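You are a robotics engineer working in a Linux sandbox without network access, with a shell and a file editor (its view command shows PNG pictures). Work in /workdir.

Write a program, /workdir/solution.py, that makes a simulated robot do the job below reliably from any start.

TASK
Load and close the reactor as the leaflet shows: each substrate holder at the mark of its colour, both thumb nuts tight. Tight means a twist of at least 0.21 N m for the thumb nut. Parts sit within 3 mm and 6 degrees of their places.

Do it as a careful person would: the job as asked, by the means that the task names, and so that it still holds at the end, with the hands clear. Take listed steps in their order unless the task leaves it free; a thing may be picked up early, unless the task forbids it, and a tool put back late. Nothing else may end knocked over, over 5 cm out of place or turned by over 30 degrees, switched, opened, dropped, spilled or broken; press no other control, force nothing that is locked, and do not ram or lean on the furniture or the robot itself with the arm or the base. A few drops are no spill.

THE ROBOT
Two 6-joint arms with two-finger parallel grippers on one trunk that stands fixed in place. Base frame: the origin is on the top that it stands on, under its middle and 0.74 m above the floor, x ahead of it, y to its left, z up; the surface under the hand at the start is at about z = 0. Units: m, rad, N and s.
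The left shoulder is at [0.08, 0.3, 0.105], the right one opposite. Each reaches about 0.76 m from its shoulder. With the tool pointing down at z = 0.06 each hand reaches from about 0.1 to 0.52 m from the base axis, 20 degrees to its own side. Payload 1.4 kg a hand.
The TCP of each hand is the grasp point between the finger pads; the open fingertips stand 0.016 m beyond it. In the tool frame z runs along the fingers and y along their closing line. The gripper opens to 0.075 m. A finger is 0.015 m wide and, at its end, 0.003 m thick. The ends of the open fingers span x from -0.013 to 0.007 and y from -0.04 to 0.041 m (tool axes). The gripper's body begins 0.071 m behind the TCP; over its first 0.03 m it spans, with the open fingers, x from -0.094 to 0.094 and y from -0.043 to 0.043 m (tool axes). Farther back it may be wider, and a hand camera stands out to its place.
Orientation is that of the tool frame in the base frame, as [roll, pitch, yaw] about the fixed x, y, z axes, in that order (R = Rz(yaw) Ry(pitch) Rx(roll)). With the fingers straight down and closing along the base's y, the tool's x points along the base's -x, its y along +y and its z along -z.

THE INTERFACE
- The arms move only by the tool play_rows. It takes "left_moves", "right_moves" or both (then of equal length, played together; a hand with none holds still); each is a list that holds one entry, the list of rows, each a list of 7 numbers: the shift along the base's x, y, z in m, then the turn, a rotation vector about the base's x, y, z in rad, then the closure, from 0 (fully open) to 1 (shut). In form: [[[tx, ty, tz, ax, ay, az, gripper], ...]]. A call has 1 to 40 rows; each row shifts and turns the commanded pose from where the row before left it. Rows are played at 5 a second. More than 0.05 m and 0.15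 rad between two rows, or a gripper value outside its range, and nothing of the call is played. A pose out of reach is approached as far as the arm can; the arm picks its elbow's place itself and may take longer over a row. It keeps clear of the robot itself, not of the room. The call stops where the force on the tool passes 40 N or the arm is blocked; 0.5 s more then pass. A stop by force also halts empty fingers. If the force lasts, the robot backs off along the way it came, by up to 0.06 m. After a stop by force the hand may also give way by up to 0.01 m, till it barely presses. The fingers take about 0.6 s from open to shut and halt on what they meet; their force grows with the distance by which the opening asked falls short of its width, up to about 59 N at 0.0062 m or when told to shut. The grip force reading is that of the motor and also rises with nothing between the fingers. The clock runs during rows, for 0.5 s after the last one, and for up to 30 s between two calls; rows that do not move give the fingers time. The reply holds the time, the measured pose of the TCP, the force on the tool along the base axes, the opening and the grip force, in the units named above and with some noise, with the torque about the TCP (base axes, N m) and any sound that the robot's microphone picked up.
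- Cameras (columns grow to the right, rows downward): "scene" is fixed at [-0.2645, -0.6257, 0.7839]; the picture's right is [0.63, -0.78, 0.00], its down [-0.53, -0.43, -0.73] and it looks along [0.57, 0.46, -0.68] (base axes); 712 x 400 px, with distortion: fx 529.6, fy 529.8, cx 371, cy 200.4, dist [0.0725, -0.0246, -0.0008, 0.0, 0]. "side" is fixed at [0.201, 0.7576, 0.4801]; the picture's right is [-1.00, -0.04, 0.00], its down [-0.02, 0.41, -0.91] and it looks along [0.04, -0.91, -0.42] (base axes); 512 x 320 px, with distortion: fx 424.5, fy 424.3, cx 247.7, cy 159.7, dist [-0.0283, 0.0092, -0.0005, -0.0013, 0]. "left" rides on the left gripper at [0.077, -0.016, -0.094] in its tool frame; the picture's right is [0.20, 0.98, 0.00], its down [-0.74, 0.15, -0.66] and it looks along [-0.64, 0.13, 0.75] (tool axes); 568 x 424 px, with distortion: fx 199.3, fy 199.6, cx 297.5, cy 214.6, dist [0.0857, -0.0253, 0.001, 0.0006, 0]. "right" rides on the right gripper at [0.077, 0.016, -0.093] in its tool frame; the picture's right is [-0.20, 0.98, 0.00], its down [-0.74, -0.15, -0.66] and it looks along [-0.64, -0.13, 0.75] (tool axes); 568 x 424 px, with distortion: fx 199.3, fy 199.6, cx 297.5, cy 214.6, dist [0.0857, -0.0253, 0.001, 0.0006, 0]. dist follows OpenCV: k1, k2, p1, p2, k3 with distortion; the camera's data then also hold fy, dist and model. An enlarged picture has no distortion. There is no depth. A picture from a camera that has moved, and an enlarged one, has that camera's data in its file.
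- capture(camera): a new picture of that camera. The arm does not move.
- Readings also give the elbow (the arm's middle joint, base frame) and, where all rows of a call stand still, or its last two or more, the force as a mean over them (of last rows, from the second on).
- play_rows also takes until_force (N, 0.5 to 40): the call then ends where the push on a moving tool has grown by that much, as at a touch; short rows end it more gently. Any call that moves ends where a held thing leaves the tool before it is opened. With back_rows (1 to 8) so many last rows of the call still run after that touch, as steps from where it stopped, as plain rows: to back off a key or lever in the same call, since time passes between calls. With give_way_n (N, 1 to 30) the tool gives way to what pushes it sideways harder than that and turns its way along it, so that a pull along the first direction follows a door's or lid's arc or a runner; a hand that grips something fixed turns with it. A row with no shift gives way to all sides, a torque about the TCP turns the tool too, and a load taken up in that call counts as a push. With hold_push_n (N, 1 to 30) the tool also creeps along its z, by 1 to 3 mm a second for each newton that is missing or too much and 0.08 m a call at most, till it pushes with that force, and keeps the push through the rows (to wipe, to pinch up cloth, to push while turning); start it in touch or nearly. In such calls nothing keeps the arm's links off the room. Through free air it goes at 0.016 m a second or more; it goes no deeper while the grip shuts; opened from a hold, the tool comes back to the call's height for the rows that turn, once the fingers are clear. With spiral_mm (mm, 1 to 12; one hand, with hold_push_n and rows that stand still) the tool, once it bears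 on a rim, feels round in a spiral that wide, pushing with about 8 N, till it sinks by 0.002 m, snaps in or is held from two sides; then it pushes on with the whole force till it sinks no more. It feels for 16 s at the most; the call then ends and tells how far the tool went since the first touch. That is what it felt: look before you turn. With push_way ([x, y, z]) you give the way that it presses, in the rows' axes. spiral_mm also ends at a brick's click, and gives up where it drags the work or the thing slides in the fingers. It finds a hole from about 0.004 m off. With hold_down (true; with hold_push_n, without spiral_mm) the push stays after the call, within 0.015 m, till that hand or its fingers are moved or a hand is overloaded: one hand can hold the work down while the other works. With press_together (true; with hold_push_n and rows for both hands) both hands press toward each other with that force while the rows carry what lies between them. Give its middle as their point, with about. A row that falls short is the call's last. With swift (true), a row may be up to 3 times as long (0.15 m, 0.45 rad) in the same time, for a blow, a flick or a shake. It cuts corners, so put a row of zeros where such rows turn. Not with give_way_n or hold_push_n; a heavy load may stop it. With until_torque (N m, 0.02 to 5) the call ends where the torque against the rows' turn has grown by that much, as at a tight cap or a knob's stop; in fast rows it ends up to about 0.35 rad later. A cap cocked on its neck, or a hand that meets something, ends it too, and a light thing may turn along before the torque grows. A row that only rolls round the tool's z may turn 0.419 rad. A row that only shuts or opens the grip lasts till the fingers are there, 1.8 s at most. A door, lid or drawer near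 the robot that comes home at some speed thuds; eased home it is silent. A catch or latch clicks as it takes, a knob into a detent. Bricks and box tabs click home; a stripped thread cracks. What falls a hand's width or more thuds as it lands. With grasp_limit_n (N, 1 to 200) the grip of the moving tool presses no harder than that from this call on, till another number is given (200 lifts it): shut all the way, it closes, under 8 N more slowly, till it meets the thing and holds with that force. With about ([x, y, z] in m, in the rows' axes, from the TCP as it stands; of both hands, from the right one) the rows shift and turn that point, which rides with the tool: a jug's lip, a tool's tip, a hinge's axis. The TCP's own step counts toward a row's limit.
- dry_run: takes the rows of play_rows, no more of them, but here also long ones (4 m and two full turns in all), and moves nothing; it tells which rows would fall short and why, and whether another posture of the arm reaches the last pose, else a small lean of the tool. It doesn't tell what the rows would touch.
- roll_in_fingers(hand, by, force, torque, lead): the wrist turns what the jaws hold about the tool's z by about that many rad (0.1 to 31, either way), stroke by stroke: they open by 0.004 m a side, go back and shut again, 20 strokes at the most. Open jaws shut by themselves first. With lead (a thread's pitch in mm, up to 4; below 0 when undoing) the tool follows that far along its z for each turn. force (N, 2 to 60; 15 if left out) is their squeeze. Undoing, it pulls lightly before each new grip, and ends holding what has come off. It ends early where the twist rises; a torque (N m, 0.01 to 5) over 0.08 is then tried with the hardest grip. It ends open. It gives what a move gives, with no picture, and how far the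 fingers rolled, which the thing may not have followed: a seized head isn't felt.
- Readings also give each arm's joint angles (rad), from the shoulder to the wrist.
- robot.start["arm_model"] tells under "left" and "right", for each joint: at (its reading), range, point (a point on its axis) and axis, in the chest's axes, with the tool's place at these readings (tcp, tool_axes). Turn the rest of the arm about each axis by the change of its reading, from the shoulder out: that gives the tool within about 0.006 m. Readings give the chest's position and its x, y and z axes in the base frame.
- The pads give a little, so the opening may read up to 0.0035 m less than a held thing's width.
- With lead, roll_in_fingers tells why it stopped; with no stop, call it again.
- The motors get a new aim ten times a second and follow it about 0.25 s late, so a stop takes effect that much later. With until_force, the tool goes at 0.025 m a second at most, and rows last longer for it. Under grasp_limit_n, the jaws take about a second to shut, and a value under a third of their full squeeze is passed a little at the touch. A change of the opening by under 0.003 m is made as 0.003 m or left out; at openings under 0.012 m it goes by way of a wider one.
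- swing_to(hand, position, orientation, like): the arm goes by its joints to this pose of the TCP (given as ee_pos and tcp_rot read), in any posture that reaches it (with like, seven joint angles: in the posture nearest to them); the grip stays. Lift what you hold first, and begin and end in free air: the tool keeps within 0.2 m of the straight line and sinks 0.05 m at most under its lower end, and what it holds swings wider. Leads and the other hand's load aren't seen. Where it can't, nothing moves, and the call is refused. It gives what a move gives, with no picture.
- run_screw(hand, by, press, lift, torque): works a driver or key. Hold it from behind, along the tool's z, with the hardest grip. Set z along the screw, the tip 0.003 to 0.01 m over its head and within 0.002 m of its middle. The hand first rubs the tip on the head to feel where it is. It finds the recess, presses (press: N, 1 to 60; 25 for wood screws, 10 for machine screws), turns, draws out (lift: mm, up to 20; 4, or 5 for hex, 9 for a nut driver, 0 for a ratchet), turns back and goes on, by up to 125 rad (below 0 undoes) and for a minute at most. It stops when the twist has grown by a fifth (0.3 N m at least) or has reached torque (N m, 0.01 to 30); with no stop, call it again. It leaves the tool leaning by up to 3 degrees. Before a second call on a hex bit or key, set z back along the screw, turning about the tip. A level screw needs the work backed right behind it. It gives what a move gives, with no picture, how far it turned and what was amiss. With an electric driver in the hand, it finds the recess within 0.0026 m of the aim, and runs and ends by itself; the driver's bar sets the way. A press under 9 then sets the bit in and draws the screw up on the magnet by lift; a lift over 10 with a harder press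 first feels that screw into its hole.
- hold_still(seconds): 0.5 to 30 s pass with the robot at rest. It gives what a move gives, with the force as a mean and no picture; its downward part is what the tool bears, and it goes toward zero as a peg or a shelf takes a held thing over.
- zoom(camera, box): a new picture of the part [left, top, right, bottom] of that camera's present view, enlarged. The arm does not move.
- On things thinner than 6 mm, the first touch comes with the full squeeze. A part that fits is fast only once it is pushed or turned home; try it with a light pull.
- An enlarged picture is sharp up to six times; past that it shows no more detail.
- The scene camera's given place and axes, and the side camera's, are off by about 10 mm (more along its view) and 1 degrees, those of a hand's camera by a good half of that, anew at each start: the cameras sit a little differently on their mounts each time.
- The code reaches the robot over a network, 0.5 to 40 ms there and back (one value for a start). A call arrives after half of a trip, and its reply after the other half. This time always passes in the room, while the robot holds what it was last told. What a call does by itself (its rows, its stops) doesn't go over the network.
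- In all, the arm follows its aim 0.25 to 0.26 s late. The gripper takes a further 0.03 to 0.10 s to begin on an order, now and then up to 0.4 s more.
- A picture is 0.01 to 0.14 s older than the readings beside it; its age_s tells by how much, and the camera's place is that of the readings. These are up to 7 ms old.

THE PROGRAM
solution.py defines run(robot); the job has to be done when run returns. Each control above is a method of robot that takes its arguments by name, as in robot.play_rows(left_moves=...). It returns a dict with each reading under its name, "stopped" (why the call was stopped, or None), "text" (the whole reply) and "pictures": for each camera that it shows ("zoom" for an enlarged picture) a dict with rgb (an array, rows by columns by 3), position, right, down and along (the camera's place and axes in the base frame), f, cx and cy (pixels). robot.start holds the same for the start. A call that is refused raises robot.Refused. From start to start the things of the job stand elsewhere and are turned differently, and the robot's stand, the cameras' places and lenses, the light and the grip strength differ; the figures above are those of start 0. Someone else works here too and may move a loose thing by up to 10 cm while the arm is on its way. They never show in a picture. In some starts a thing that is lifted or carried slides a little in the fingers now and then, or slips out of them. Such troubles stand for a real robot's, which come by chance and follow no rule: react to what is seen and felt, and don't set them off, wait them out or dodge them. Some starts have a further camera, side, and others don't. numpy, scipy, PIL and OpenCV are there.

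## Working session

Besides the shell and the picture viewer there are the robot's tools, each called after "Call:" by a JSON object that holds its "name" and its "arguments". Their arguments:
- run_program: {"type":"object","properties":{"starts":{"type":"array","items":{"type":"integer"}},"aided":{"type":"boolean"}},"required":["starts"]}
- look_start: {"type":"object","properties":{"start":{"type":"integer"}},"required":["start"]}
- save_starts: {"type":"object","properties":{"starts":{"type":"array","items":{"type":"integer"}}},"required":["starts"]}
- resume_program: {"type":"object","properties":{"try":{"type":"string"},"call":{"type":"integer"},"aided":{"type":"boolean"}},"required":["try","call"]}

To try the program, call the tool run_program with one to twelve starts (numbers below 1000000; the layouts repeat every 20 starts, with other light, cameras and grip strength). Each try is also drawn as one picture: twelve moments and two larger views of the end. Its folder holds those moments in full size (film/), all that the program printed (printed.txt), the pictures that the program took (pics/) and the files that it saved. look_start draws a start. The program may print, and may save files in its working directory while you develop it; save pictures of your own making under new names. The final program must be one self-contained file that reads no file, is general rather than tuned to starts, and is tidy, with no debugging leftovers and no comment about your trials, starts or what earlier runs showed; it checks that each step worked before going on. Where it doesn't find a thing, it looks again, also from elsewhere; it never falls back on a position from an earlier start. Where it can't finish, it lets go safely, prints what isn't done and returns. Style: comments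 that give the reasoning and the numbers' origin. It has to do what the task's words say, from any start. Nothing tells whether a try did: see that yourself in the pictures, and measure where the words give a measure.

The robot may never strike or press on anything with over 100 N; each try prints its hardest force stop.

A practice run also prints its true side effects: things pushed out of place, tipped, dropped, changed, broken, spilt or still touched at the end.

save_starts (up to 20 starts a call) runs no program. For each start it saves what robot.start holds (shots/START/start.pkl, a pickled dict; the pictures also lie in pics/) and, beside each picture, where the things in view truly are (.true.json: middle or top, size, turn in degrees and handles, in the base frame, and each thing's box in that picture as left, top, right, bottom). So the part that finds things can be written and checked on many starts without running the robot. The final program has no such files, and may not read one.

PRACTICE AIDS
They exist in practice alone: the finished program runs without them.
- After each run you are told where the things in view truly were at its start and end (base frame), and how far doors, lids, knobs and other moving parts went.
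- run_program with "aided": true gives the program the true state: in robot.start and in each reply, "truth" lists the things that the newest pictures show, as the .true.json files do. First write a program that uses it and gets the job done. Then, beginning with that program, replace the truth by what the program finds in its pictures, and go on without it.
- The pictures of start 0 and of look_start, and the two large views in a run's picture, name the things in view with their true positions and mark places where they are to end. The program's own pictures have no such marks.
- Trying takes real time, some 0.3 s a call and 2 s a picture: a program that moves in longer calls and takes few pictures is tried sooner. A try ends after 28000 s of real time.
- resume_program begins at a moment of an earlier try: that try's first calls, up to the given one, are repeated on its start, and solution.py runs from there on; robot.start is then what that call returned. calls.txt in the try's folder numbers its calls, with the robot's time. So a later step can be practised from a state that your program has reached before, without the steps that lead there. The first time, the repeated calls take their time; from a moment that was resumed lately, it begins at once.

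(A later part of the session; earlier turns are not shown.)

```bash
cd /workdir && cat src/40_arm.py
```

```text
# ---------------------------------------------------------------------------------------------
# The arms
# ---------------------------------------------------------------------------------------------

class Trouble(Exception):
    """A step did not work; the caller looks again and tries anew."""


class Halted(Trouble):
    """The robot ended a move before its last row."""


def turns_about(axis, point, angles):
    """Frames (one for each angle) that turn about base axis 0, 1 or 2 through a point."""
    i, j = (axis + 1) % 3, (axis + 2) % 3
    frames = np.tile(np.eye(4), np.shape(angles) + (1, 1))
    frames[..., i, i] = frames[..., j, j] = np.cos(angles)
    frames[..., j, i] = np.sin(angles)
    frames[..., i, j] = -frames[..., j, i]
    frames[..., :3, 3] = point - frames[..., :3, :3] @ point
    return frames


def spread(frames, points):
    """The points (n x 3) as carried by each of the frames."""
    return np.asarray(points) @ np.swapaxes(frames[..., :3, :3], -1, -2) + frames[..., None, :3, 3]


def squared_up(axes):
    """The rotation matrix nearest to three rounded axes."""
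    u, _, v = np.linalg.svd(np.array(axes, float).T)
    return u @ v


class Linkage:
    """Kinematics of an arm as its motors read it. All methods also take stacks of poses."""

    JOINTS = [0, 1, 3, 4, 5, 6]  # the third of the seven readings is a dummy
    # In this posture the joints' axes lie along the base's z, y, y, y, x and z.
    SQUARE = np.array([0, 0, 1, 1, 1, 0]) * math.pi / 2
    AXES = (2, 1, 1, 1, 0, 2)

    def __init__(self, start, name):
        model = start['arm_model'][name]
        at, points, axes, self.range = (np.array(model[key], float)[self.JOINTS]
                                        for key in ('at', 'point', 'axis', 'range'))
        frame = pose(squared_up(start['chest axes']), start['chest position'])
        self.points, self.signs = np.zeros((6, 3)), np.zeros(6)
        for i in range(6):
            self.points[i] = apply(frame, points[i])
            self.signs[i] = np.sign((frame[:3, :3] @ axes[i])[self.AXES[i]])
            turn = rot(unit(axes[i]) * (self.SQUARE[i] - at[i]))
            frame = frame @ pose(turn, points[i] - turn @ points[i])
        self.square_tool = frame @ pose(squared_up(model['tool_axes']), model['tcp'])
        self.wrist = np.append(self.points[5, :2], self.points[4, 2])  # where the last two axes meet
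        self.bones = np.diff(self.flat(np.vstack([self.points[:4], self.wrist])))

    @staticmethod
    def flat(points):
        """Points in the arm's plane as z + ix, which a turn about y multiplies by exp(i angle)."""
        return points[..., 2] + 1j * points[..., 0]

    def links(self, joints):
        angles = (joints - self.SQUARE) * self.signs
        turns = (turns_about(self.AXES[i], self.points[i], angles[..., i]) for i in range(6))
        return list(itertools.accumulate(turns, np.matmul))

    def forward(self, joints):
        return self.links(joints)[-1] @ self.square_tool

    def backward(self, tools):
        """Joint angles with the elbow up; not a number where the arm is too short."""
        motion = tools @ inverse(self.square_tool)
        wrist = spread(motion, [self.wrist])[..., 0, :] - self.points[0]
        swing = np.arctan2(wrist[..., 1], wrist[..., 0])
        motion = turns_about(2, self.points[0], -swing) @ motion
        pitch = np.arctan2(motion[..., 0, 2], motion[..., 2, 2])
        tilt = -np.arcsin(np.clip(motion[..., 1, 2], -1, 1))
        roll = np.arctan2(motion[..., 1, 0], motion[..., 1, 1])
        _, upper, lower, cuff = self.bones
        aim = self.flat(spread(motion, [self.wrist])[..., 0, :] - self.points[1]) - cuff * np.exp(1j * pitch)
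        cosine = (abs(aim) ** 2 - abs(upper) ** 2 - abs(lower) ** 2) / abs(2 * upper * lower)
        bend = np.arccos(np.clip(cosine, -1, 1)) - np.angle(lower / upper)
        lift = np.angle(aim / (upper + lower * np.exp(1j * bend)))
        angles = np.stack([swing, lift, bend, pitch - lift - bend, tilt, roll], -1)
        return np.where(np.abs(cosine)[..., None] < 1, angles * self.signs + self.SQUARE, np.nan)

    def rates(self, joints, point):
        """Shift of a point on the hand, and the hand's turn, per radian of each joint (6 x 6)."""
        columns = []
        for i, link in enumerate(self.links(joints)):
            axis = link[:3, self.AXES[i]] * self.signs[i]
            columns.append(np.append(np.cross(axis, point - apply(link, self.points[i])), axis))
        return np.array(columns).T

    def spare(self, joints):
        """How far (rad) the arm is from the nearest end of a joint's range, or from losing a degree
        of freedom: at the ends of the third and fifth joints, and with the wrist over its foot."""
        spare = np.minimum(joints - self.range[:, 0], self.range[:, 1] - joints)
        spare[..., [2, 4]] -= 0.25
        pitches = np.cumsum(((joints - self.SQUARE) * self.signs)[..., :4] * [0, 1, 1, 1], -1)
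        wrist = np.exp(1j * pitches) @ self.bones
        return np.nan_to_num(np.minimum(spare.min(-1), np.angle(wrist) - 0.2), nan=-1.0)


class Arm:
    """One arm with its hand and camera. Poses given to it and by it are true ones: its readings
    are corrected by 18 errors (a zero for each joint, a step of the base, a step of the tool)."""

    ERROR_SPREAD = np.repeat([0.025, 0.05, 8 * MM, 0.006, 1 * MM, 0.005], 3)
    # A sliding joint trails its command by DRAG (rad), on top of a trim for the arm's sag that is
    # learnt as it moves. At rest it sticks harder, and so it starts with a jump of about 0.006 rad.
    DRAG = np.array([4.5, 14, 7, 9.5, 10.5, 6.5]) * 0.001
    STIFFNESS = np.array([80, 80, 80, 10, 10, 10])  # N m per rad

    def __init__(self, robot, name):
        self.robot, self.name = robot, name
        self.linkage = Linkage(robot.start, name)
        self.errors, self.trim = np.zeros(18), np.zeros(6)
        self.drift = np.eye(4)  # what the errors leave unexplained at the place where the hand works
        self.closure = 0.0
        self.held, self.grip = None, None  # a part in the fingers, and its pose in the tool's frame
        self.take_readings(robot.start)
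        self.command = self.joints
        picture = robot.start['pictures'][name]
        camera = pose(squared_up([picture[key] for key in ('right', 'down', 'along')]), picture['position'])
        self.mount = self.nominal_mount = inverse(self.linkage.forward(self.joints)) @ camera

    def take_readings(self, reply):
        self.joints = np.array(reply[self.name + '_joint angles'])[Linkage.JOINTS]
        self.opening = reply[self.name + '_width']
        self.force = np.array(reply[self.name + '_contact_force'])
        self.torque = np.array(reply[self.name + '_moment'])

    def corrections(self):
        return self.drift @ moved(np.eye(4), self.errors[6:12]), moved(np.eye(4), self.errors[12:])

    def tool_at(self, joints):
        base, tip = self.corrections()
        return base @ self.linkage.forward(joints + self.errors[:6]) @ tip

    def joints_for(self, tools):
        base, tip = self.corrections()
        return self.linkage.backward(inverse(base) @ tools @ inverse(tip)) - self.errors[:6]

    def error_rates(self, joints):
        """The camera's step per unit of each error (6 x 18)."""
        tool = self.tool_at(joints)
        axes, camera = tool[:3, :3], (tool @ self.mount)[:3, 3]
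        rates = np.zeros((6, 18))
        rates[:, :6] = self.linkage.rates(joints + self.errors[:6], camera - self.errors[6:9])
        rates[:, 6:12], rates[:, 12:] = np.eye(6), np.kron(np.eye(2), axes)
        rates[:3, 9:12] = np.cross(np.eye(3), camera).T
        rates[:3, 15:] = np.cross(axes.T, camera - tool[:3, 3]).T
        return rates

    @property
    def tool(self):
        return self.tool_at(self.joints)

    def hand(self):
        return Body(hand_shape(max(self.opening, 0.0)), self.tool)

    def balls(self, joints):
        """Centres and radii of balls that enclose the arm: five for its foot and upper arm,
        five for the forearm and wrist, five for the hand and its camera."""
        links, points = self.linkage.links(joints + self.errors[:6]), self.linkage.points
        centres = [spread(links[0], points[:1]), spread(links[1], np.linspace(points[1], points[2], 4)),
                   spread(links[2], np.linspace(points[2], points[3], 5)[1:]),
                   spread(links[3], [points[4] + 0.015 * EX]),
                   spread(links[5] @ self.linkage.square_tool,
                          [(-0.044, 0, -0.165), (-0.044, 0, -0.115), (-0.044, 0, -0.062),
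                           (-0.008, 0, -0.012), self.mount[:3, 3] + [0.006, 0, -0.007]])]
        radii = [0.06, 0.055, 0.04, 0.04, 0.06, 0.045, 0.045, 0.045, 0.05, 0.05, 0.045, 0.045, 0.075, 0.04, 0.025]
        return np.concatenate(centres, axis=-2) + self.errors[6:9], np.array(radii)

    def play(self, commands, in_touch=False, **options):
        """Command the joint angles in turn, one a row."""
        commands = np.clip(commands, *(self.linkage.range + [0.004, -0.004]).T)
        if (self.linkage.spare(commands) <= 0).any():
            raise Trouble(f'the {self.name} arm cannot reach there')
        dragged = [self.joints]
        for command in commands - self.trim:
            dragged.append(np.clip(dragged[-1], command - self.DRAG, command + self.DRAG))
        for first in range(0, len(commands), 40):
            batch = commands[first:first + 40]
            tools = self.linkage.forward(np.vstack([self.command, batch]))
            rows = [step_between(a, b).tolist() + [self.closure] for a, b in zip(tools, tools[1:])]
            reply = self.robot.play_rows(**{self.name + '_moves': [rows]}, **options)
            self.take_readings(reply)
            self.command = batch[-1]
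            if reply['stopped'] or 'out of reach' in reply['text']:
                self.command = self.joints
                raise Halted(f"the {self.name} arm stopped: {reply['stopped'] or 'out of reach'}")
        if not in_touch:
            slid = np.ptp(dragged, axis=0) > 0.003
            self.trim = np.clip(self.trim + 0.7 * slid * (dragged[-1] - self.joints), -0.04, 0.04)
        return reply

    def follow(self, waypoints, pace=0.035):
        """Go through the joint angles at up to pace metres a row, easing in and out."""
        corners = [self.command] + list(waypoints)
        path = np.vstack([np.linspace(a, b, 20) for a, b in zip(corners, corners[1:])])
        tools = self.linkage.forward(path)
        steps = np.array([step_between(a, b) for a, b in zip(tools, tools[1:])])
        # A row may turn by 0.15 rad at the most.
        rows = np.maximum(np.linalg.norm(steps[:, :3], axis=1) / pace,
                          np.linalg.norm(steps[:, 3:], axis=1) / 0.135)
        done = np.append(0, np.cumsum(rows + 1e-9))
        self.drift = np.eye(4)
        shares = np.cumsum([0.4] + [1] * max(0, math.ceil(done[-1] - 1.2)) + [0.6, 0.2, 0])
        self.play(np.array([np.interp(shares / shares[-1] * done[-1], done, joint) for joint in path.T]).T)

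    def within_reach(self, tool):
        """Joint angles for the pose, leant outward about the TCP as far as the wrist needs."""
        across = unit(np.cross(tool[:3, 3] - self.linkage.points[0], UP))
        joints = self.joints_for(np.array([moved(tool, np.append([0, 0, 0], across * lean * DEG))
                                           for lean in range(50)]))
        reached = self.linkage.spare(joints) > 0.025
        if not reached.any():
            raise Trouble(f'the {self.name} arm cannot reach there')
        return joints[reached.argmax()]

    def steer(self, path, in_touch=False, push=0.0):
        """Take the joints along the path, leading each by its drag. At the end the lead is taken
        off, since a joint on the verge of sliding is shaken loose by the next one that moves.
        To push down (N), each joint is led further by as much as that force bends it."""
        path = np.vstack([self.joints, path])
        moving = np.ptp(path, axis=0) > 0.0025
        leads = moving * self.DRAG * np.sign(np.diff(path, axis=0))
        bend = -push * self.rates(self.tool[:3, 3])[2] / self.STIFFNESS
        ready = np.linspace(self.command - self.trim - bend, path[0] + 0.8 * leads[0], 3)[1:]
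        commands = np.vstack([ready, path[1:] + leads, path[-1] + leads[-1], path[-1] + 0.2 * leads[-1]])
        self.play(commands + self.trim + bend, in_touch or push > 0)
        dbg('  steer', len(path), 'left', (path[-1] - self.joints) * 1e3, step_between(self.tool, self.tool_at(path[-1]))[:3] * 1e3, 'trim', (self.trim * 1e3).round(), 'F', self.force, self.torque)  #DBG

    def glide(self, tool, pace=6 * MM, **how):
        """Go straight to the pose at up to pace metres a row."""
        start = self.tool
        step = step_between(start, tool)
        count = math.ceil(max(norm(step[:3]) / pace, norm(step[3:]) / 0.05, 2))
        self.steer([self.within_reach(moved(start, share * step))
                    for share in np.arange(1, count + 1) / count], **how)

    def settle(self, tool, tolerance, patience=4):
        """Go to the pose, and correct until the readings put the TCP that close."""
        for _ in range(patience):
            self.glide(tool)
            if norm(tool[:3, 3] - self.tool[:3, 3]) < tolerance:
                break

    def shift(self, point, step, **how):
        """Move so that a point that rides on the tool makes the step."""
        self.glide(moved(pose(at=point), step) @ pose(at=-point) @ self.tool, **how)

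    def rates(self, point):
        return self.linkage.rates(self.joints + self.errors[:6], point)

    def nudge(self, point, step, turning):
        """Shift the point level (and turn it about the vertical) by less than the joints' jumps.
        Only the light wrist joints move, and each backs off first, so that it is already sliding
        when it gets to its goal. That repeats to 0.5 mm."""
        rates, change = self.rates(point), np.zeros(6)
        wanted, wrist = ([0, 1, 5], [3, 4, 5]) if turning else ([0, 1], [3, 4])
        change[wrist] = np.linalg.solve(rates[np.ix_(wanted, wrist)], step[wanted])
        goal = self.joints + change
        back = goal + (np.abs(change) > 0.0012) * np.where(rates[2] > 0.02, 0.018, -0.018)  # never downward
        self.steer(np.vstack([(self.joints + back) / 2, np.linspace(back, goal, 4)]))

    def dip_way(self, point):
        """The point's step for each metre that the shoulder alone lowers it."""
        rate = self.rates(point)[:, 1]
        return rate / -rate[2]

    def dip(self, point, depth):
        """Lower the point by the shoulder alone. That lies about as high as the work, so the way is
        nearly straight down, and friction holds all other joints where they are."""
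        goal = self.joints - np.eye(6)[1] * depth / self.rates(point)[2, 1]
        self.steer(np.linspace(self.joints, goal, 4)[1:], in_touch=True)

    def set_fingers(self, opening, squeeze=200):
        self.closure = float(np.clip(1 - opening / FULL_OPENING, 0, 1))
        reply = self.play([self.command] * 3, grasp_limit_n=squeeze)
        dbg('  fingers', opening, self.opening, reply[self.name + '_finger_force'])  #DBG

    def look(self, points=None, margin=0.0):
        """A view from the hand's camera, enlarged to the points and margin metres around them."""
        whole = self.robot.start['pictures'][self.name]
        size = np.array(whole['rgb'].shape[1::-1])
        low, high = np.zeros(2), size
        if points is not None:
            local = apply(inverse(self.tool @ self.mount), points)
            local[:, 2] = np.maximum(local[:, 2], 0.03)
            flat = np.clip(local[:, :2] / local[:, 2:], -1.5, 1.5)
            square = (flat ** 2).sum(1, keepdims=True)
            bulge = 1 + whole['dist'][0] * square + whole['dist'][1] * square ** 2
            pixels = whole['f'] * flat * bulge + [whole['cx'], whole['cy']]
            around = whole['f'] * margin * np.sqrt(1 + square) / local[:, 2:]
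            low, high = np.maximum((pixels - around).min(0), 0), np.minimum((pixels + around).max(0), size)
            half = np.maximum(high - low, size / 6) / 2  # past six times there is no more detail
            middle = np.clip((low + high) / 2, half, size - half)
            low, high = middle - half, middle + half
        box = [int(round(edge)) for edge in (*low, *high)]
        view = View(self.robot.zoom(camera=self.name, box=box)['pictures']['zoom'], self.tool @ self.mount)
        view.hand = self.hand()
        keep('view', (self.name, view.frame, view.hand.frame, self.opening))  #DBG
        return view
```

```bash
cd /workdir && cat src/50_see.py src/60_survey.py
```

```text
# ---------------------------------------------------------------------------------------------
# Finding things in a picture
# ---------------------------------------------------------------------------------------------

COARSE_TO_FINE = [12 * MM, 12 * MM, 8 * MM, 5 * MM, 3 * MM, 2 * MM, 1 * MM, 0.7 * MM, 0.4 * MM]
# Hue range (degrees) and least saturation of the paints on the marks and caps.
PAINTS = {'blue': (200, 245, 0.4), 'orange': (5, 32, 0.62), 'green': (105, 160, 0.38)}


def refit(views, body, loose, reach, others, good=0.85, tries=7):
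    """Fit the body where it is thought to be and, unless the views bear that out well, also from
    places around. Returns the support of the best pose, in which the body is left."""
    expected, best = body.frame, (-1.0, None)
    reaches = [step for step in COARSE_TO_FINE if step <= reach]
    for offset in np.vstack([np.zeros(3), Shape.ring(0.8 * reach, 0, 0, 6)])[:tries]:
        body.frame = shifted(expected, offset)
        fit(views, [body], {body: loose}, reaches, others)
        shares, counts = np.array([support(view, body, others) for view in views]).T
        step = step_between(expected, body.frame)
        share = shares @ counts / max(counts.sum(), 20) * (step @ loose @ step < 30)
        best = max(best, (share, body.frame), key=lambda found: found[0])
        if best[0] > good:
            break
    share, body.frame = best
    return share


def paint_masks(rgb):
    hue, saturation, value = cv2.split(cv2.cvtColor(cv2.blur(rgb, (3, 3)).astype(np.float32), cv2.COLOR_RGB2HSV))
    return {colour: (hue > low) & (hue < high) & (saturation > least) & (value > 45)
            for colour, (low, high, least) in PAINTS.items()}


def block_guesses(view):
    """Poses of the block that would put two of its marks on painted spots in the view."""
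    spots = []
    for colour, mask in paint_masks(view.rgb).items():
        _, _, stats, middles = cv2.connectedComponentsWithStats(mask.astype(np.uint8))
        for area, pixel in zip(stats[1:, cv2.CC_STAT_AREA], middles[1:]):
            place = view.on_level(pixel, BLOCK_TOP)
            if 80 < area / (view.pixels_per_metre(place) * MM) ** 2 < 1500:  # a mark has 310 mm2 on top
                spots.append((colour, place))
    guesses = []
    for (first, a), (second, b), (third, c) in itertools.permutations(spots, 3):
        length, crooked = norm(c - a) / (BORES[2] - BORES[0]), norm((a + c) / 2 - b)
        if len({first, second, third}) == 3 and 0.7 < length < 1.4 and crooked < 10 * MM:
            turn = rot(UP * heading(c - a))
            middle = view.at + ((a + b + c) / 3 - view.at) / length
            guesses.append(pose(turn, middle - turn @ [0, MARK_Y, BLOCK_TOP]))
    return guesses


def find_block(view, expected=(), others=()):
    """The block as the view shows it, with the covariance of its pose; or None."""
    best, best_share = None, 0.6
    for frame in list(expected) + block_guesses(view):
        block = Body(BLOCK, frame)
        block.covariance = fit([view], [block], {block: leeway(0.02, 0.1)}, COARSE_TO_FINE,
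                               [view.hand, *others])[block]
        share, count = support(view, block, [view.hand, *others])
        if share > best_share and count > 200:
            best, best_share = block, share
    dbg('block share', best_share)  #DBG
    return best


def mark_colours(view, block):
    """For each bore, the share of its mark that shows each of the paints (3 x 3)."""
    patch = np.array(list(itertools.product((-9, -3, 3, 9), (-2, 2), (0,)))) * MM + [0, MARK_Y, BLOCK_TOP]
    pixels = np.array([view.project(apply(block.frame, patch + x * EX)) for x in BORES])
    masks = paint_masks(view.rgb)
    return np.stack([view.sample(pixels, masks[colour].astype(np.float32)).mean(1) for colour in COLOURS], 1)


# ---------------------------------------------------------------------------------------------
# The workplace: what is known of it, and how it is surveyed
# ---------------------------------------------------------------------------------------------

# The part of the table that the arms reach, in cells of 1 cm.
CELL = 0.01
GRID = np.stack(np.meshgrid(np.arange(0, 0.8, CELL), np.arange(-0.85, 0.85, CELL), [0.0], indexing='ij'),
                -1)[:, :, 0]
CLUTTER = 0.13  # the hands start over the things, at about this height


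def disc(middle, radius):
    return middle + np.vstack([Shape.ring(r * radius, 0, 0, 12) for r in (0.5, 1)])


class Workplace:
    def __init__(self, robot):
        self.robot = robot
        self.arms = [Arm(robot, 'left'), Arm(robot, 'right')]
        self.block, self.colours = None, None
        self.boards, self.parts = [], []
        # Heights of what is not known by its shape. Until the table has been seen, anything may
        # stand under the hands and, rising steeply as the leaflet does, behind them.
        self.heaps = np.clip(1.9 * (GRID[..., 0] - 0.43), CLUTTER, 0.3)

    def other(self, arm):
        return self.arms[1 - self.arms.index(arm)]

    def bodies(self, without=()):
        held = [arm.held for arm in self.arms]
        return [body for body in [self.block] + self.boards + self.parts
                if body and body not in held and body not in without]

    def room(self, arm, without=()):
        heaps = (GRID + self.heaps[..., None] * UP)[self.heaps > 0]
        skins = [apply(body.frame, body.shape.skin) for body in self.bodies(without)]
        return Room(arm, self.other(arm), np.vstack([heaps] + skins))

    def park(self, arm):
        """Draw the arm back and up, and swing it to its own side."""
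        posture = np.array([-0.7, -0.35, 1.65, 1.45, math.pi / 2, 0])
        if np.abs(arm.command - posture).max() > 0.05:
            self.room(arm).go_to_first([posture])

    def fit_fingers(self, arm, views):
        """Find how the camera sits on the hand, from the fingers in its pictures."""
        hand = Body(arm.hand().shape, np.eye(4))
        for view in views:
            view.frame = arm.nominal_mount
        fit(views, [hand], {hand: leeway(0.01, 0.01)}, COARSE_TO_FINE + [0.5 * MM])
        dbg('fingers', [support(view, hand) for view in views], step_between(np.eye(4), hand.frame) * 1e3)  #DBG
        arm.mount = inverse(hand.frame) @ arm.nominal_mount

    def solve_errors(self, sightings):
        """The arms' errors and the block's place that best explain the sightings: tuples of an
        arm, its joints, the block in its camera's frame, and that pose's covariance.
        Returns each sighting's misfit in standard deviations."""
        prior = np.concatenate([Arm.ERROR_SPREAD, Arm.ERROR_SPREAD, [1, 1, 10]]) ** -2.0
        unmodelled = np.linalg.inv(leeway(0.7 * MM, 0.004))
        for tolerance in (100, 100, 30, 10, 5, 5):
            matrix = np.diag(prior)
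            vector = -prior * np.concatenate([arm.errors for arm in self.arms] + [np.zeros(3)])
            misfits = []
            for arm, joints, seen, covariance in sightings:
                camera = arm.tool_at(joints) @ arm.mount
                rates = arm.error_rates(joints)
                rates[:3] += np.cross(rates[3:].T, camera[:3, :3] @ seen[:3, 3]).T
                rows = np.zeros((6, 39))
                first = 18 * self.arms.index(arm)
                rows[:, first:first + 18] = rates
                rows[[0, 1, 5], [36, 37, 38]] = -1  # the block stands flat on the table
                miss = step_between(camera @ seen, self.block.frame)
                weight = np.linalg.inv(covariance + unmodelled)
                misfits.append(math.sqrt(miss @ weight @ miss))
                weight /= 1 + (misfits[-1] / tolerance) ** 2
                matrix += rows.T @ weight @ rows
                vector += rows.T @ weight @ miss
            step = np.linalg.solve(matrix, vector)
            for arm, change in zip(self.arms, step[:36].reshape(2, 18)):
                arm.errors = arm.errors + change
            self.block.frame = moved(self.block.frame, np.array([*step[36:38], 0, 0, 0, step[38]]))
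        return np.array(misfits)

    def seek_block(self, arm):
        """Look over the table, from its middle outward, until the block shows."""
        for y in (0.0, -0.2, 0.2, -0.1, 0.1, -0.35, 0.35, 0.0, -0.2):
            room, area = self.room(arm), disc(np.array([0.32, y, BLOCK_TOP]), 0.14)
            postures, _ = room.viewpoints(area, (0.28, 0.42), (15 * DEG, 55 * DEG))
            if len(postures):
                room.go_to_first(postures[np.abs(postures - arm.command).sum(1).argsort()])
                block = find_block(arm.look(area, 0.06))
                if block:
                    self.block = Body(BLOCK, pose(rot(UP * heading(block.frame[:3, 0])), block.at * [1, 1, 0]))
                    return
        raise Trouble('the reactor block is nowhere to be seen')

    def calibrate(self, views_each=11):
        """Learn the arms' errors by looking at the block in postures as unlike as possible."""
        sightings, paint = [], np.zeros((3, 3))
        self.block = None
        for arm in reversed(self.arms):
            self.park(self.other(arm))
            if not self.block:
                self.seek_block(arm)
            visited, finger_views, count = [arm.command], [], 0
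            while count < views_each:
                if len(visited) > 2 * views_each:
                    raise Trouble(f'the {arm.name} camera does not make out the block')
                room = self.room(arm)
                postures, _ = room.viewpoints(self.block.corners, (0.2, 0.42), (5 * DEG, 58 * DEG))
                novelty = np.linalg.norm((postures[:, None] - visited) * [2, 2, 2, 1, 1, 0.6], axis=2).min(1)
                room.go_to_first(postures[(0.15 * np.abs(postures - arm.command).max(1) - novelty).argsort()])
                visited.append(arm.command)
                if len(finger_views) < 4:
                    finger_views.append(arm.look(apply(arm.tool, [(0, 0.06, 0.016), (0, -0.06, 0.016),
                                                                  (-0.04, 0, -0.03)]), 0.02))
                    self.fit_fingers(arm, finger_views)
                view = arm.look(self.block.corners, 0.04 if count < 3 else 0.012)
                block = find_block(view, [self.block.frame])
                if block:
                    count += 1
                    dbg(arm.name, 'sighting off', step_between(self.block.frame, block.frame) * 1e3)  #DBG
                    paint += mark_colours(view, block)
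                    sightings.append((arm, arm.joints, inverse(view.frame) @ block.frame, block.covariance))
                    misfits = self.solve_errors(sightings)
        dbg('misfits', misfits, 'paint', paint, [arm.errors * 1e3 for arm in self.arms], self.block.at)  #DBG
        if np.quantile(misfits, 0.85) > 6:
            raise Trouble('the sightings of the block disagree')
        order = max(itertools.permutations(range(3)), key=lambda order: paint[range(3), order].sum())
        self.colours = [COLOURS[i] for i in order]

    def overview(self, middle, radius=0.15, slants=(0, 25 * DEG)):
        """A view from above of a round patch of the table."""
        arm = self.arms[0 if middle[1] > 0 else 1]
        self.park(self.other(arm))
        room, area = self.room(arm), disc(middle, radius)
        postures, cameras = room.viewpoints(area, (0.26, 0.36), slants)
        slant = np.arccos(unit(cameras[:, :3, 3] - middle)[:, 2])
        room.go_to_first(postures[(slant + 0.05 * np.abs(postures - arm.command).sum(1)).argsort()])
        return arm.look(area, 0.01)
```

```bash
cd /workdir && cat src/70_handle.py; cat dev/x_truth.py
```

```text
# ---------------------------------------------------------------------------------------------
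# Picking up and putting down
# ---------------------------------------------------------------------------------------------

ROOM_TO_PICK = 16 * MM  # by how much the fingers stand wider than the part
ROOM_TO_LET_GO = 7 * MM


def grasp(kind, lean):
    """The tool's pose in a part's frame, leant about the fingers' closing line. The part's axis
    runs through the middle of the pads' stretch that touches it."""
    tool = pose(rot(EY * (math.pi + lean))) @ pose(at=(-0.5 * MM, 0, max(kind.bite / 2, 5 * MM) - FINGERTIP))
    _, back, front, _, _ = FINGER[-1]
    lowest = apply(tool, [(back * MM, 0, FINGERTIP), (front * MM, 0, FINGERTIP)])[:, 2].min()
    return shifted(tool, UP * (kind.half - kind.bite - lowest))


def best_hold(room, tools, opening, stroke):
    """The cost and pose of the best of the tool poses; it has to be able to rise by stroke."""
    arm, lift = room.arm, pose(at=UP * stroke)
    joints = arm.joints_for(tools)
    spare = np.minimum(arm.linkage.spare(joints), arm.linkage.spare(arm.joints_for(lift @ tools)))
    good = spare > 0.06
    good[good] = room.arm_gap(joints[good], with_fingers=False) > 4 * MM
    skin = hand_shape(opening).skin
    good[good] = room.gap(spread(tools[good], skin), horizon=2 * MM) > 0.8 * MM
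    if not good.any():
        return math.inf, None
    # Raised a little, the fingertips are clear of what the part stands on, and the gap that is
    # left is the one to its neighbours.
    gap = room.gap(spread(tools[good], skin) + 10 * MM * UP, horizon=12 * MM)
    wide = room.arm_gap(joints[good], with_fingers=False)
    cost = (5 * MM / gap) ** 3 + (6 * MM / wide) ** 2 + (0.06 / spare[good]) ** 2
    cost += (np.maximum(1.15 - joints[good, 2], 0) / 0.15) ** 2  # a stretched arm is clumsy and feels forces poorly
    cost[gap < 2.5 * MM] = math.inf
    return cost.min(), tools[good][cost.argmin()]


def around(frame, kind):
    """The frames that a part could as well have."""
    return frame @ turns_about(2, np.zeros(3), kind.turns)


class Handler(Workplace):
    def seat(self, kind, x, block=None):
        """A part's frame when it is home, x along the block."""
        return (block or self.block).frame @ pose(at=(x, 0, kind.seat + kind.half))

    def plan(self, arm, part, goals, stroke):
        """The best way to take the part to one of the goal frames: cost, tool pose to pick at, goal."""
        room, kind, best = self.room(arm, [part]), part.kind, (math.inf, None, None)
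        for lean in sorted(np.arange(-70, 71, 5) * DEG, key=abs):
            cost = (lean / (20 * DEG)) ** 2
            if cost > best[0]:
                break
            hold = grasp(kind, lean)
            pick_cost, tool = best_hold(room, around(part.frame, kind) @ hold, kind.width + ROOM_TO_PICK, 0.015)
            for goal in goals:
                if cost + pick_cost < best[0]:
                    put_cost, _ = best_hold(room, around(goal, kind) @ hold, kind.width + ROOM_TO_LET_GO, stroke)
                    best = min(best, (cost + pick_cost + put_cost, tool, goal), key=lambda way: way[0])
        dbg('plan', arm.name, part.name, best[0], None if best[1] is None else (angle_between(best[1][:3, 2], -part.axis) / DEG, arm.joints_for(best[1])))  #DBG
        return best

    def over(self, room, tool, least):
        """Joint angles above the pose, high enough to travel from."""
        for height in np.arange(least, 0.2, 0.01):
            joints = room.arm.within_reach(shifted(tool, UP * height))
            if room.arm_gap(joints) > 0.012:
                break
        return joints

    def rise(self, arm, least=0.03):
        arm.glide(arm.tool_at(self.over(self.room(arm), arm.tool, least)), 8 * MM)

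    def pick(self, arm, part, tool):
        kind = part.kind
        self.park(self.other(arm))
        room = self.room(arm)
        arm.closure = 1 - (kind.width + ROOM_TO_PICK) / FULL_OPENING
        room.go_to_first([self.over(room, tool, 0.04)])
        view, before = arm.look(part.corners, 0.02), part.frame
        others = [view.hand] + self.bodies([part])
        fit([view], [part], {part: leeway([8 * MM, 8 * MM, 1 * MM], 0.03)}, COARSE_TO_FINE[2:], others)
        dbg('pick', part.name, support(view, part, others), step_between(before, part.frame) * 1e3)  #DBG
        if support(view, part, others)[0] < 0.45:
            raise Trouble('moved')
        tool = part.frame @ inverse(before) @ tool
        arm.settle(shifted(tool, UP * (kind.bite + 5 * MM)), 2.5 * MM)
        view, before = arm.look(part.corners, 0.02), part.frame
        others = [view.hand] + self.bodies([part])
        fit([view], [part], {part: leeway(3 * MM, 0.01)}, COARSE_TO_FINE[4:], others)
        dbg('pick', part.name, support(view, part, others), step_between(before, part.frame) * 1e3)  #DBG
        tool = shifted(tool, part.at - before[:3, 3])
        arm.settle(tool, 1.5 * MM)
        arm.set_fingers(0)
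        arm.held, arm.grip = part, inverse(arm.tool) @ part.frame
        dbg('gripped', arm.opening, arm.grip[:3, 3] * 1e3, arm.grip[:3, 2] * 1e3)  #DBG
        arm.grip[1, 3] = 0
        self.rise(arm)

    def sight(self, arm, trust_distance=True):
        """See where the hand is over the block, and how the part sits in the fingers."""
        part, block = arm.held, Body(BLOCK, self.block.frame)
        part.frame = arm.tool @ arm.grip
        wide = arm.look(block.corners, 0.01)
        close = arm.look(np.vstack([part.corners, part.corners - 0.02 * UP]), 0.012)
        others = [close.hand] + self.bodies([self.block])
        seen = refit([wide, close], block, leeway(4 * MM, 0.015), 5 * MM, others + [part], good=0.8)
        correction = self.block.frame @ inverse(block.frame)
        arm.drift = correction @ arm.drift
        for thing in (close, close.hand, part):
            thing.frame = correction @ thing.frame
        loose = leeway([3 * MM, 0.5 * MM, 2 * MM], [0.01, 0.1, 0.02], arm.tool[:3, :3])
        if trust_distance:
            line = np.append(unit(part.at - close.at), [0, 0, 0])
            loose = loose + np.outer(line, line) / (0.2 * MM) ** 2
        held = refit([close], part, loose, 3 * MM, others + [self.block], good=0.75, tries=1 if trust_distance else 7)
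        arm.grip = inverse(arm.tool) @ part.frame
        dbg('sight', held, arm.grip[:3, 3] * 1e3, (arm.grip[:2, 2] * 1e3).round(), 'block', seen, step_between(self.block.frame, arm.drift @ self.block.frame) * 1e3)  #DBG
        keep('sight', (part.kind.name, inverse(correction) @ part.frame, block.frame))  #DBG

    def bring(self, arm, x):
        """Bring the held part to just over its place."""
        kind, room = arm.held.kind, self.room(arm)
        depth = kind.entry - kind.seat
        _, tool = best_hold(room, around(self.seat(kind, x), kind) @ inverse(arm.grip),
                            kind.width + ROOM_TO_LET_GO, depth + 4 * MM)
        if tool is None:
            raise Trouble(f'the {arm.held.name} cannot be put in as it is held')
        room.go_to_first([self.over(room, tool, depth + 0.02)])
        arm.glide(shifted(tool, UP * (depth + 12 * MM)))
        self.sight(arm, trust_distance=False)

    def misalignment(self, arm, x):
        """The middle of the held part's underside, and the step that would take it to where it
        begins to enter."""
        part, block = arm.held, self.block
        part.frame = arm.tool @ arm.grip
        foot = part.at - part.kind.half * part.axis
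        if part.kind is BAR:
            turn = min((step_between(part.frame, frame)[3:] for frame in around(block.frame, BAR)), key=norm)
        else:
            turn = rotvec(turn_onto(part.axis, block.axis))
        miss = np.append(apply(block.frame, (x, 0, part.kind.entry)) - foot, turn)
        dbg(' miss', miss * 1e3, [(t['centre'], t['tilt']) for t in self.robot.last.get('truth') or [] if 'centre' in t and norm(t['centre'] - part.at) < 0.012])  #DBG
        return foot, miss

    def line_up(self, arm, x, aim):
        """Hover about 5 mm up, so that a dip would land the part at aim from its place."""
        for _ in range(10):
            foot, miss = self.misalignment(arm, x)
            height, way = -miss[2], arm.dip_way(foot)
            landing = miss + aim - height * way
            off = norm(landing[:2]) + abs(landing[5]) * STUDS[1]
            if not 2 * MM < height < 9 * MM or off > 4 * MM or norm(landing[3:5]) > 0.03:
                arm.shift(foot, miss + aim - 5 * MM * way)
                self.sight(arm)
            elif off > 0.6 * MM:
                dbg('NUDGE', landing * 1e3)  #DBG
                arm.nudge(foot, landing, arm.held.kind is BAR)
            else:
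                break

    def press_home(self, arm, x):
        """Lower the part; wherever it sticks, push harder. Tells whether it went in at all."""
        kind, push, before = arm.held.kind, 0, 1.0
        for _ in range(25):
            self.sight(arm)
            foot, miss = self.misalignment(arm, x)
            depth, left = miss[2], kind.entry - kind.seat - miss[2]
            if depth < 1.5 * MM and (push >= 10 or norm(miss[:2]) > 1.6 * MM):
                return False
            if depth - before < 2 * MM:
                if push >= (10 if left < 2 * MM else 30):
                    break
                push += 5
            dbg('PUSH', push)  #DBG
            miss[:2] *= depth < 5 * MM
            miss[2] = -np.clip(left, 1 * MM, 4 * MM)
            arm.shift(foot, miss, push=push, in_touch=True)
            before = depth
        arm.steer([arm.joints], in_touch=True)
        self.sight(arm)
        self.misalignment(arm, x)
        return True

    def insert(self, arm, x):
        """Line the held part up and dip it in. If it lands on the rim, lift it and try again."""
        self.bring(arm, x)
        aim = np.zeros(6)
        for attempt in range(6):
            self.line_up(arm, x, aim)
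            foot, miss = self.misalignment(arm, x)
            above = arm.tool
            dbg('DIP', attempt)  #DBG
            arm.dip(foot, 7 * MM - miss[2])
            if self.press_home(arm, x):
                return self.let_go(arm)
            arm.glide(above, in_touch=True)
            self.sight(arm)
            aim[:2] = 0.6 * MM * math.sqrt(attempt) * rot(UP * 2.4 * attempt)[0, :2]
        raise Trouble(f'the {arm.held.name} does not go in')

    def let_go(self, arm):
        part = arm.held
        part.frame = arm.tool @ arm.grip
        arm.set_fingers(part.kind.width + ROOM_TO_LET_GO)
        arm.held = None
        self.rise(arm)


NAMES={'white liner':LINER,'liner lid':LID,'clamp bar':BAR,'disc spring pack':SPRING,'thumb nut':NUT}
def start_aided(robot):
    w=Handler(robot);seen={}
    def note():
        for t in robot.truth or []:
            if 'centre' in t: seen[(t['name'],tuple(np.round(t['centre'],2)))]=t
    note()
    for a in w.arms: a.follow([np.array([-0.25, -0.35, 1.65, 1.45, math.pi / 2, 0])])
    w.calibrate()
    keep('calib',([a.errors for a in w.arms],[a.mount for a in w.arms],w.block.frame,w.colours))
    for x,y in ((.3,.08),(.42,.12),(.42,.32),(.28,.3),(.28,-.28),(.42,-.25),(.42,-.48),(.28,-.5)):
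        w.overview(np.array([x,y,0.02]));keep('overview',(x,y));note()
    T=list(seen.values());tb=[t for t in T if t['name']=='reactor block'][0]
    fr=lambda t:pose(rot(UP*t['yaw']*DEG),t['centre'])
    tf=shifted(fr(tb),-UP*0.058)
    if (tf[:3,0]@w.block.frame[:3,0])<0: tf=tf@pose(rot(UP*math.pi))
    w.G=G=w.block.frame@inverse(tf);dbg('gauge',step_between(np.eye(4),G)*1e3)
    w.heaps=np.clip(1.9*(GRID[...,0]-0.48),0,0.3)*(GRID[...,1]<-0.05)
    for t in T:
        n=t['name']
        if n in NAMES: w.parts.append(Part(NAMES[n],G@fr(t)))
        elif 'holder' in n: w.parts.append(Part(HOLDER,G@fr(t),n.split()[0]))
        elif 'board' in n: w.boards.append(Body(Shape(5).box(t['size'][0]*500,t['size'][1]*500,0,8),G@shifted(fr(t),-UP*t['centre'][2])))
    return w
def snapshot(w):
    keep('state',dict(arms=[{k:getattr(a,k) for k in('errors','mount','command','joints','closure','opening','grip','trim','drift')}|{'held':w.parts.index(a.held) if a.held else None} for a in w.arms],G=w.G,block=w.block.frame,colours=w.colours,heaps=w.heaps,
        boards=[(b.shape.corners.max(0),b.frame) for b in w.boards],parts=[(p.kind.name,p.frame,p.colour) for p in w.parts]))
def move(w,part,x,insert=True):
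    k=part.kind
    ways=[(*w.plan(a,part,[w.seat(k,x)],k.entry-k.seat+4*MM),a) for a in w.arms]
    c,tool,_,a=min(ways,key=lambda v:v[0])
    if tool is None: dbg('NO WAY');return
    try: w.pick(a,part,tool)
    except Trouble as e:
        if str(e)!='moved': raise
        w.overview(part.at*[1,1,0]);T=[t for t in w.robot.truth if 'centre' in t and k.name.split()[-1]==t['name'].split()[-1] and all(norm(t['centre']-o.at)>0.02 for o in w.parts if o is not part)];dbg('MOVED',T)
        part.frame=w.G@pose(rot(UP*T[0]['yaw']*DEG),T[0]['centre']);return move(w,part,x,insert)
    if insert: w.insert(a,x)
    snapshot(w);return a

def restore(robot):
    import base64,zlib
    st,S=pickle.loads(zlib.decompress(base64.b64decode(STATE)))
    for p in st['pictures'].values(): p['rgb']=np.zeros((424,568,3),np.uint8)
    robot.start=st;w=Handler(robot)
    K={k.name:k for k in (LINER,HOLDER,LID,BAR,SPRING,NUT)}
    w.block=Body(BLOCK,S['block']);w.colours=S['colours'];w.G=S.get('G');w.heaps=S['heaps']
    w.boards=[Body(Shape(5).box(c[0]*1e3,c[1]*1e3,0,8),f) for c,f in S['boards']]
    w.parts=[Part(K[k],f,c) for k,f,c in S['parts']]
    for a,d in zip(w.arms,S['arms']):
        a.__dict__.update(d);a.held=None if d['held'] is None else w.parts[d['held']]
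    return w
def run(robot):
    import traceback
    robot=Log(robot)
    try:
        if 'STATE' in globals(): w=restore(robot)
        else: w=start_aided(robot);snapshot(w)
        main(w)
    except Exception as e:
        dbg(traceback.format_exc());print('EXC',repr(e)[:200])
def scene(w,at,cam='scene',r=0.06):
    p=w.robot.start['pictures'].get(cam)
    if not p: return
    l=(at-p['position'])@np.array([p['right'],p['down'],p['along']]).T;u=p['f']*l[:2]/l[2]+[p['cx'],p['cy']];h=max(p['f']*r/l[2],34)
    try: w.robot.zoom(camera=cam,box=[int(v) for v in (u[0]-h*1.5,u[1]-h,u[0]+h*1.5,u[1]+h)]);dbg('SCENE',cam)
    except w.robot.Refused: pass
def raw(a,name,**kw):
    t0=a.tool;r=getattr(a.robot,name)(**kw);a.take_readings(r)
    dbg('RAW',name,{k:v for k,v in kw.items() if 'moves' not in k},'moved',step_between(t0,a.tool)*1e3,'F',a.force,a.torque,'q',a.joints,'open',a.opening);return r
def tz(w,a,p):
    a.look(p.corners,0.02)
    T=[t for t in w.robot.truth if 'centre' in t and norm((t['centre']-p.at)[:2])<0.012 and p.kind.name.split()[-1] in t['name'].split()[-1]];dbg('TRUTH',p.name,T,'believed',p.at*1e3)
    if T: p.frame=shifted(p.frame,UP*(T[0]['centre'][2]-p.at[2]))
    return p.at[2]-p.kind.half
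```

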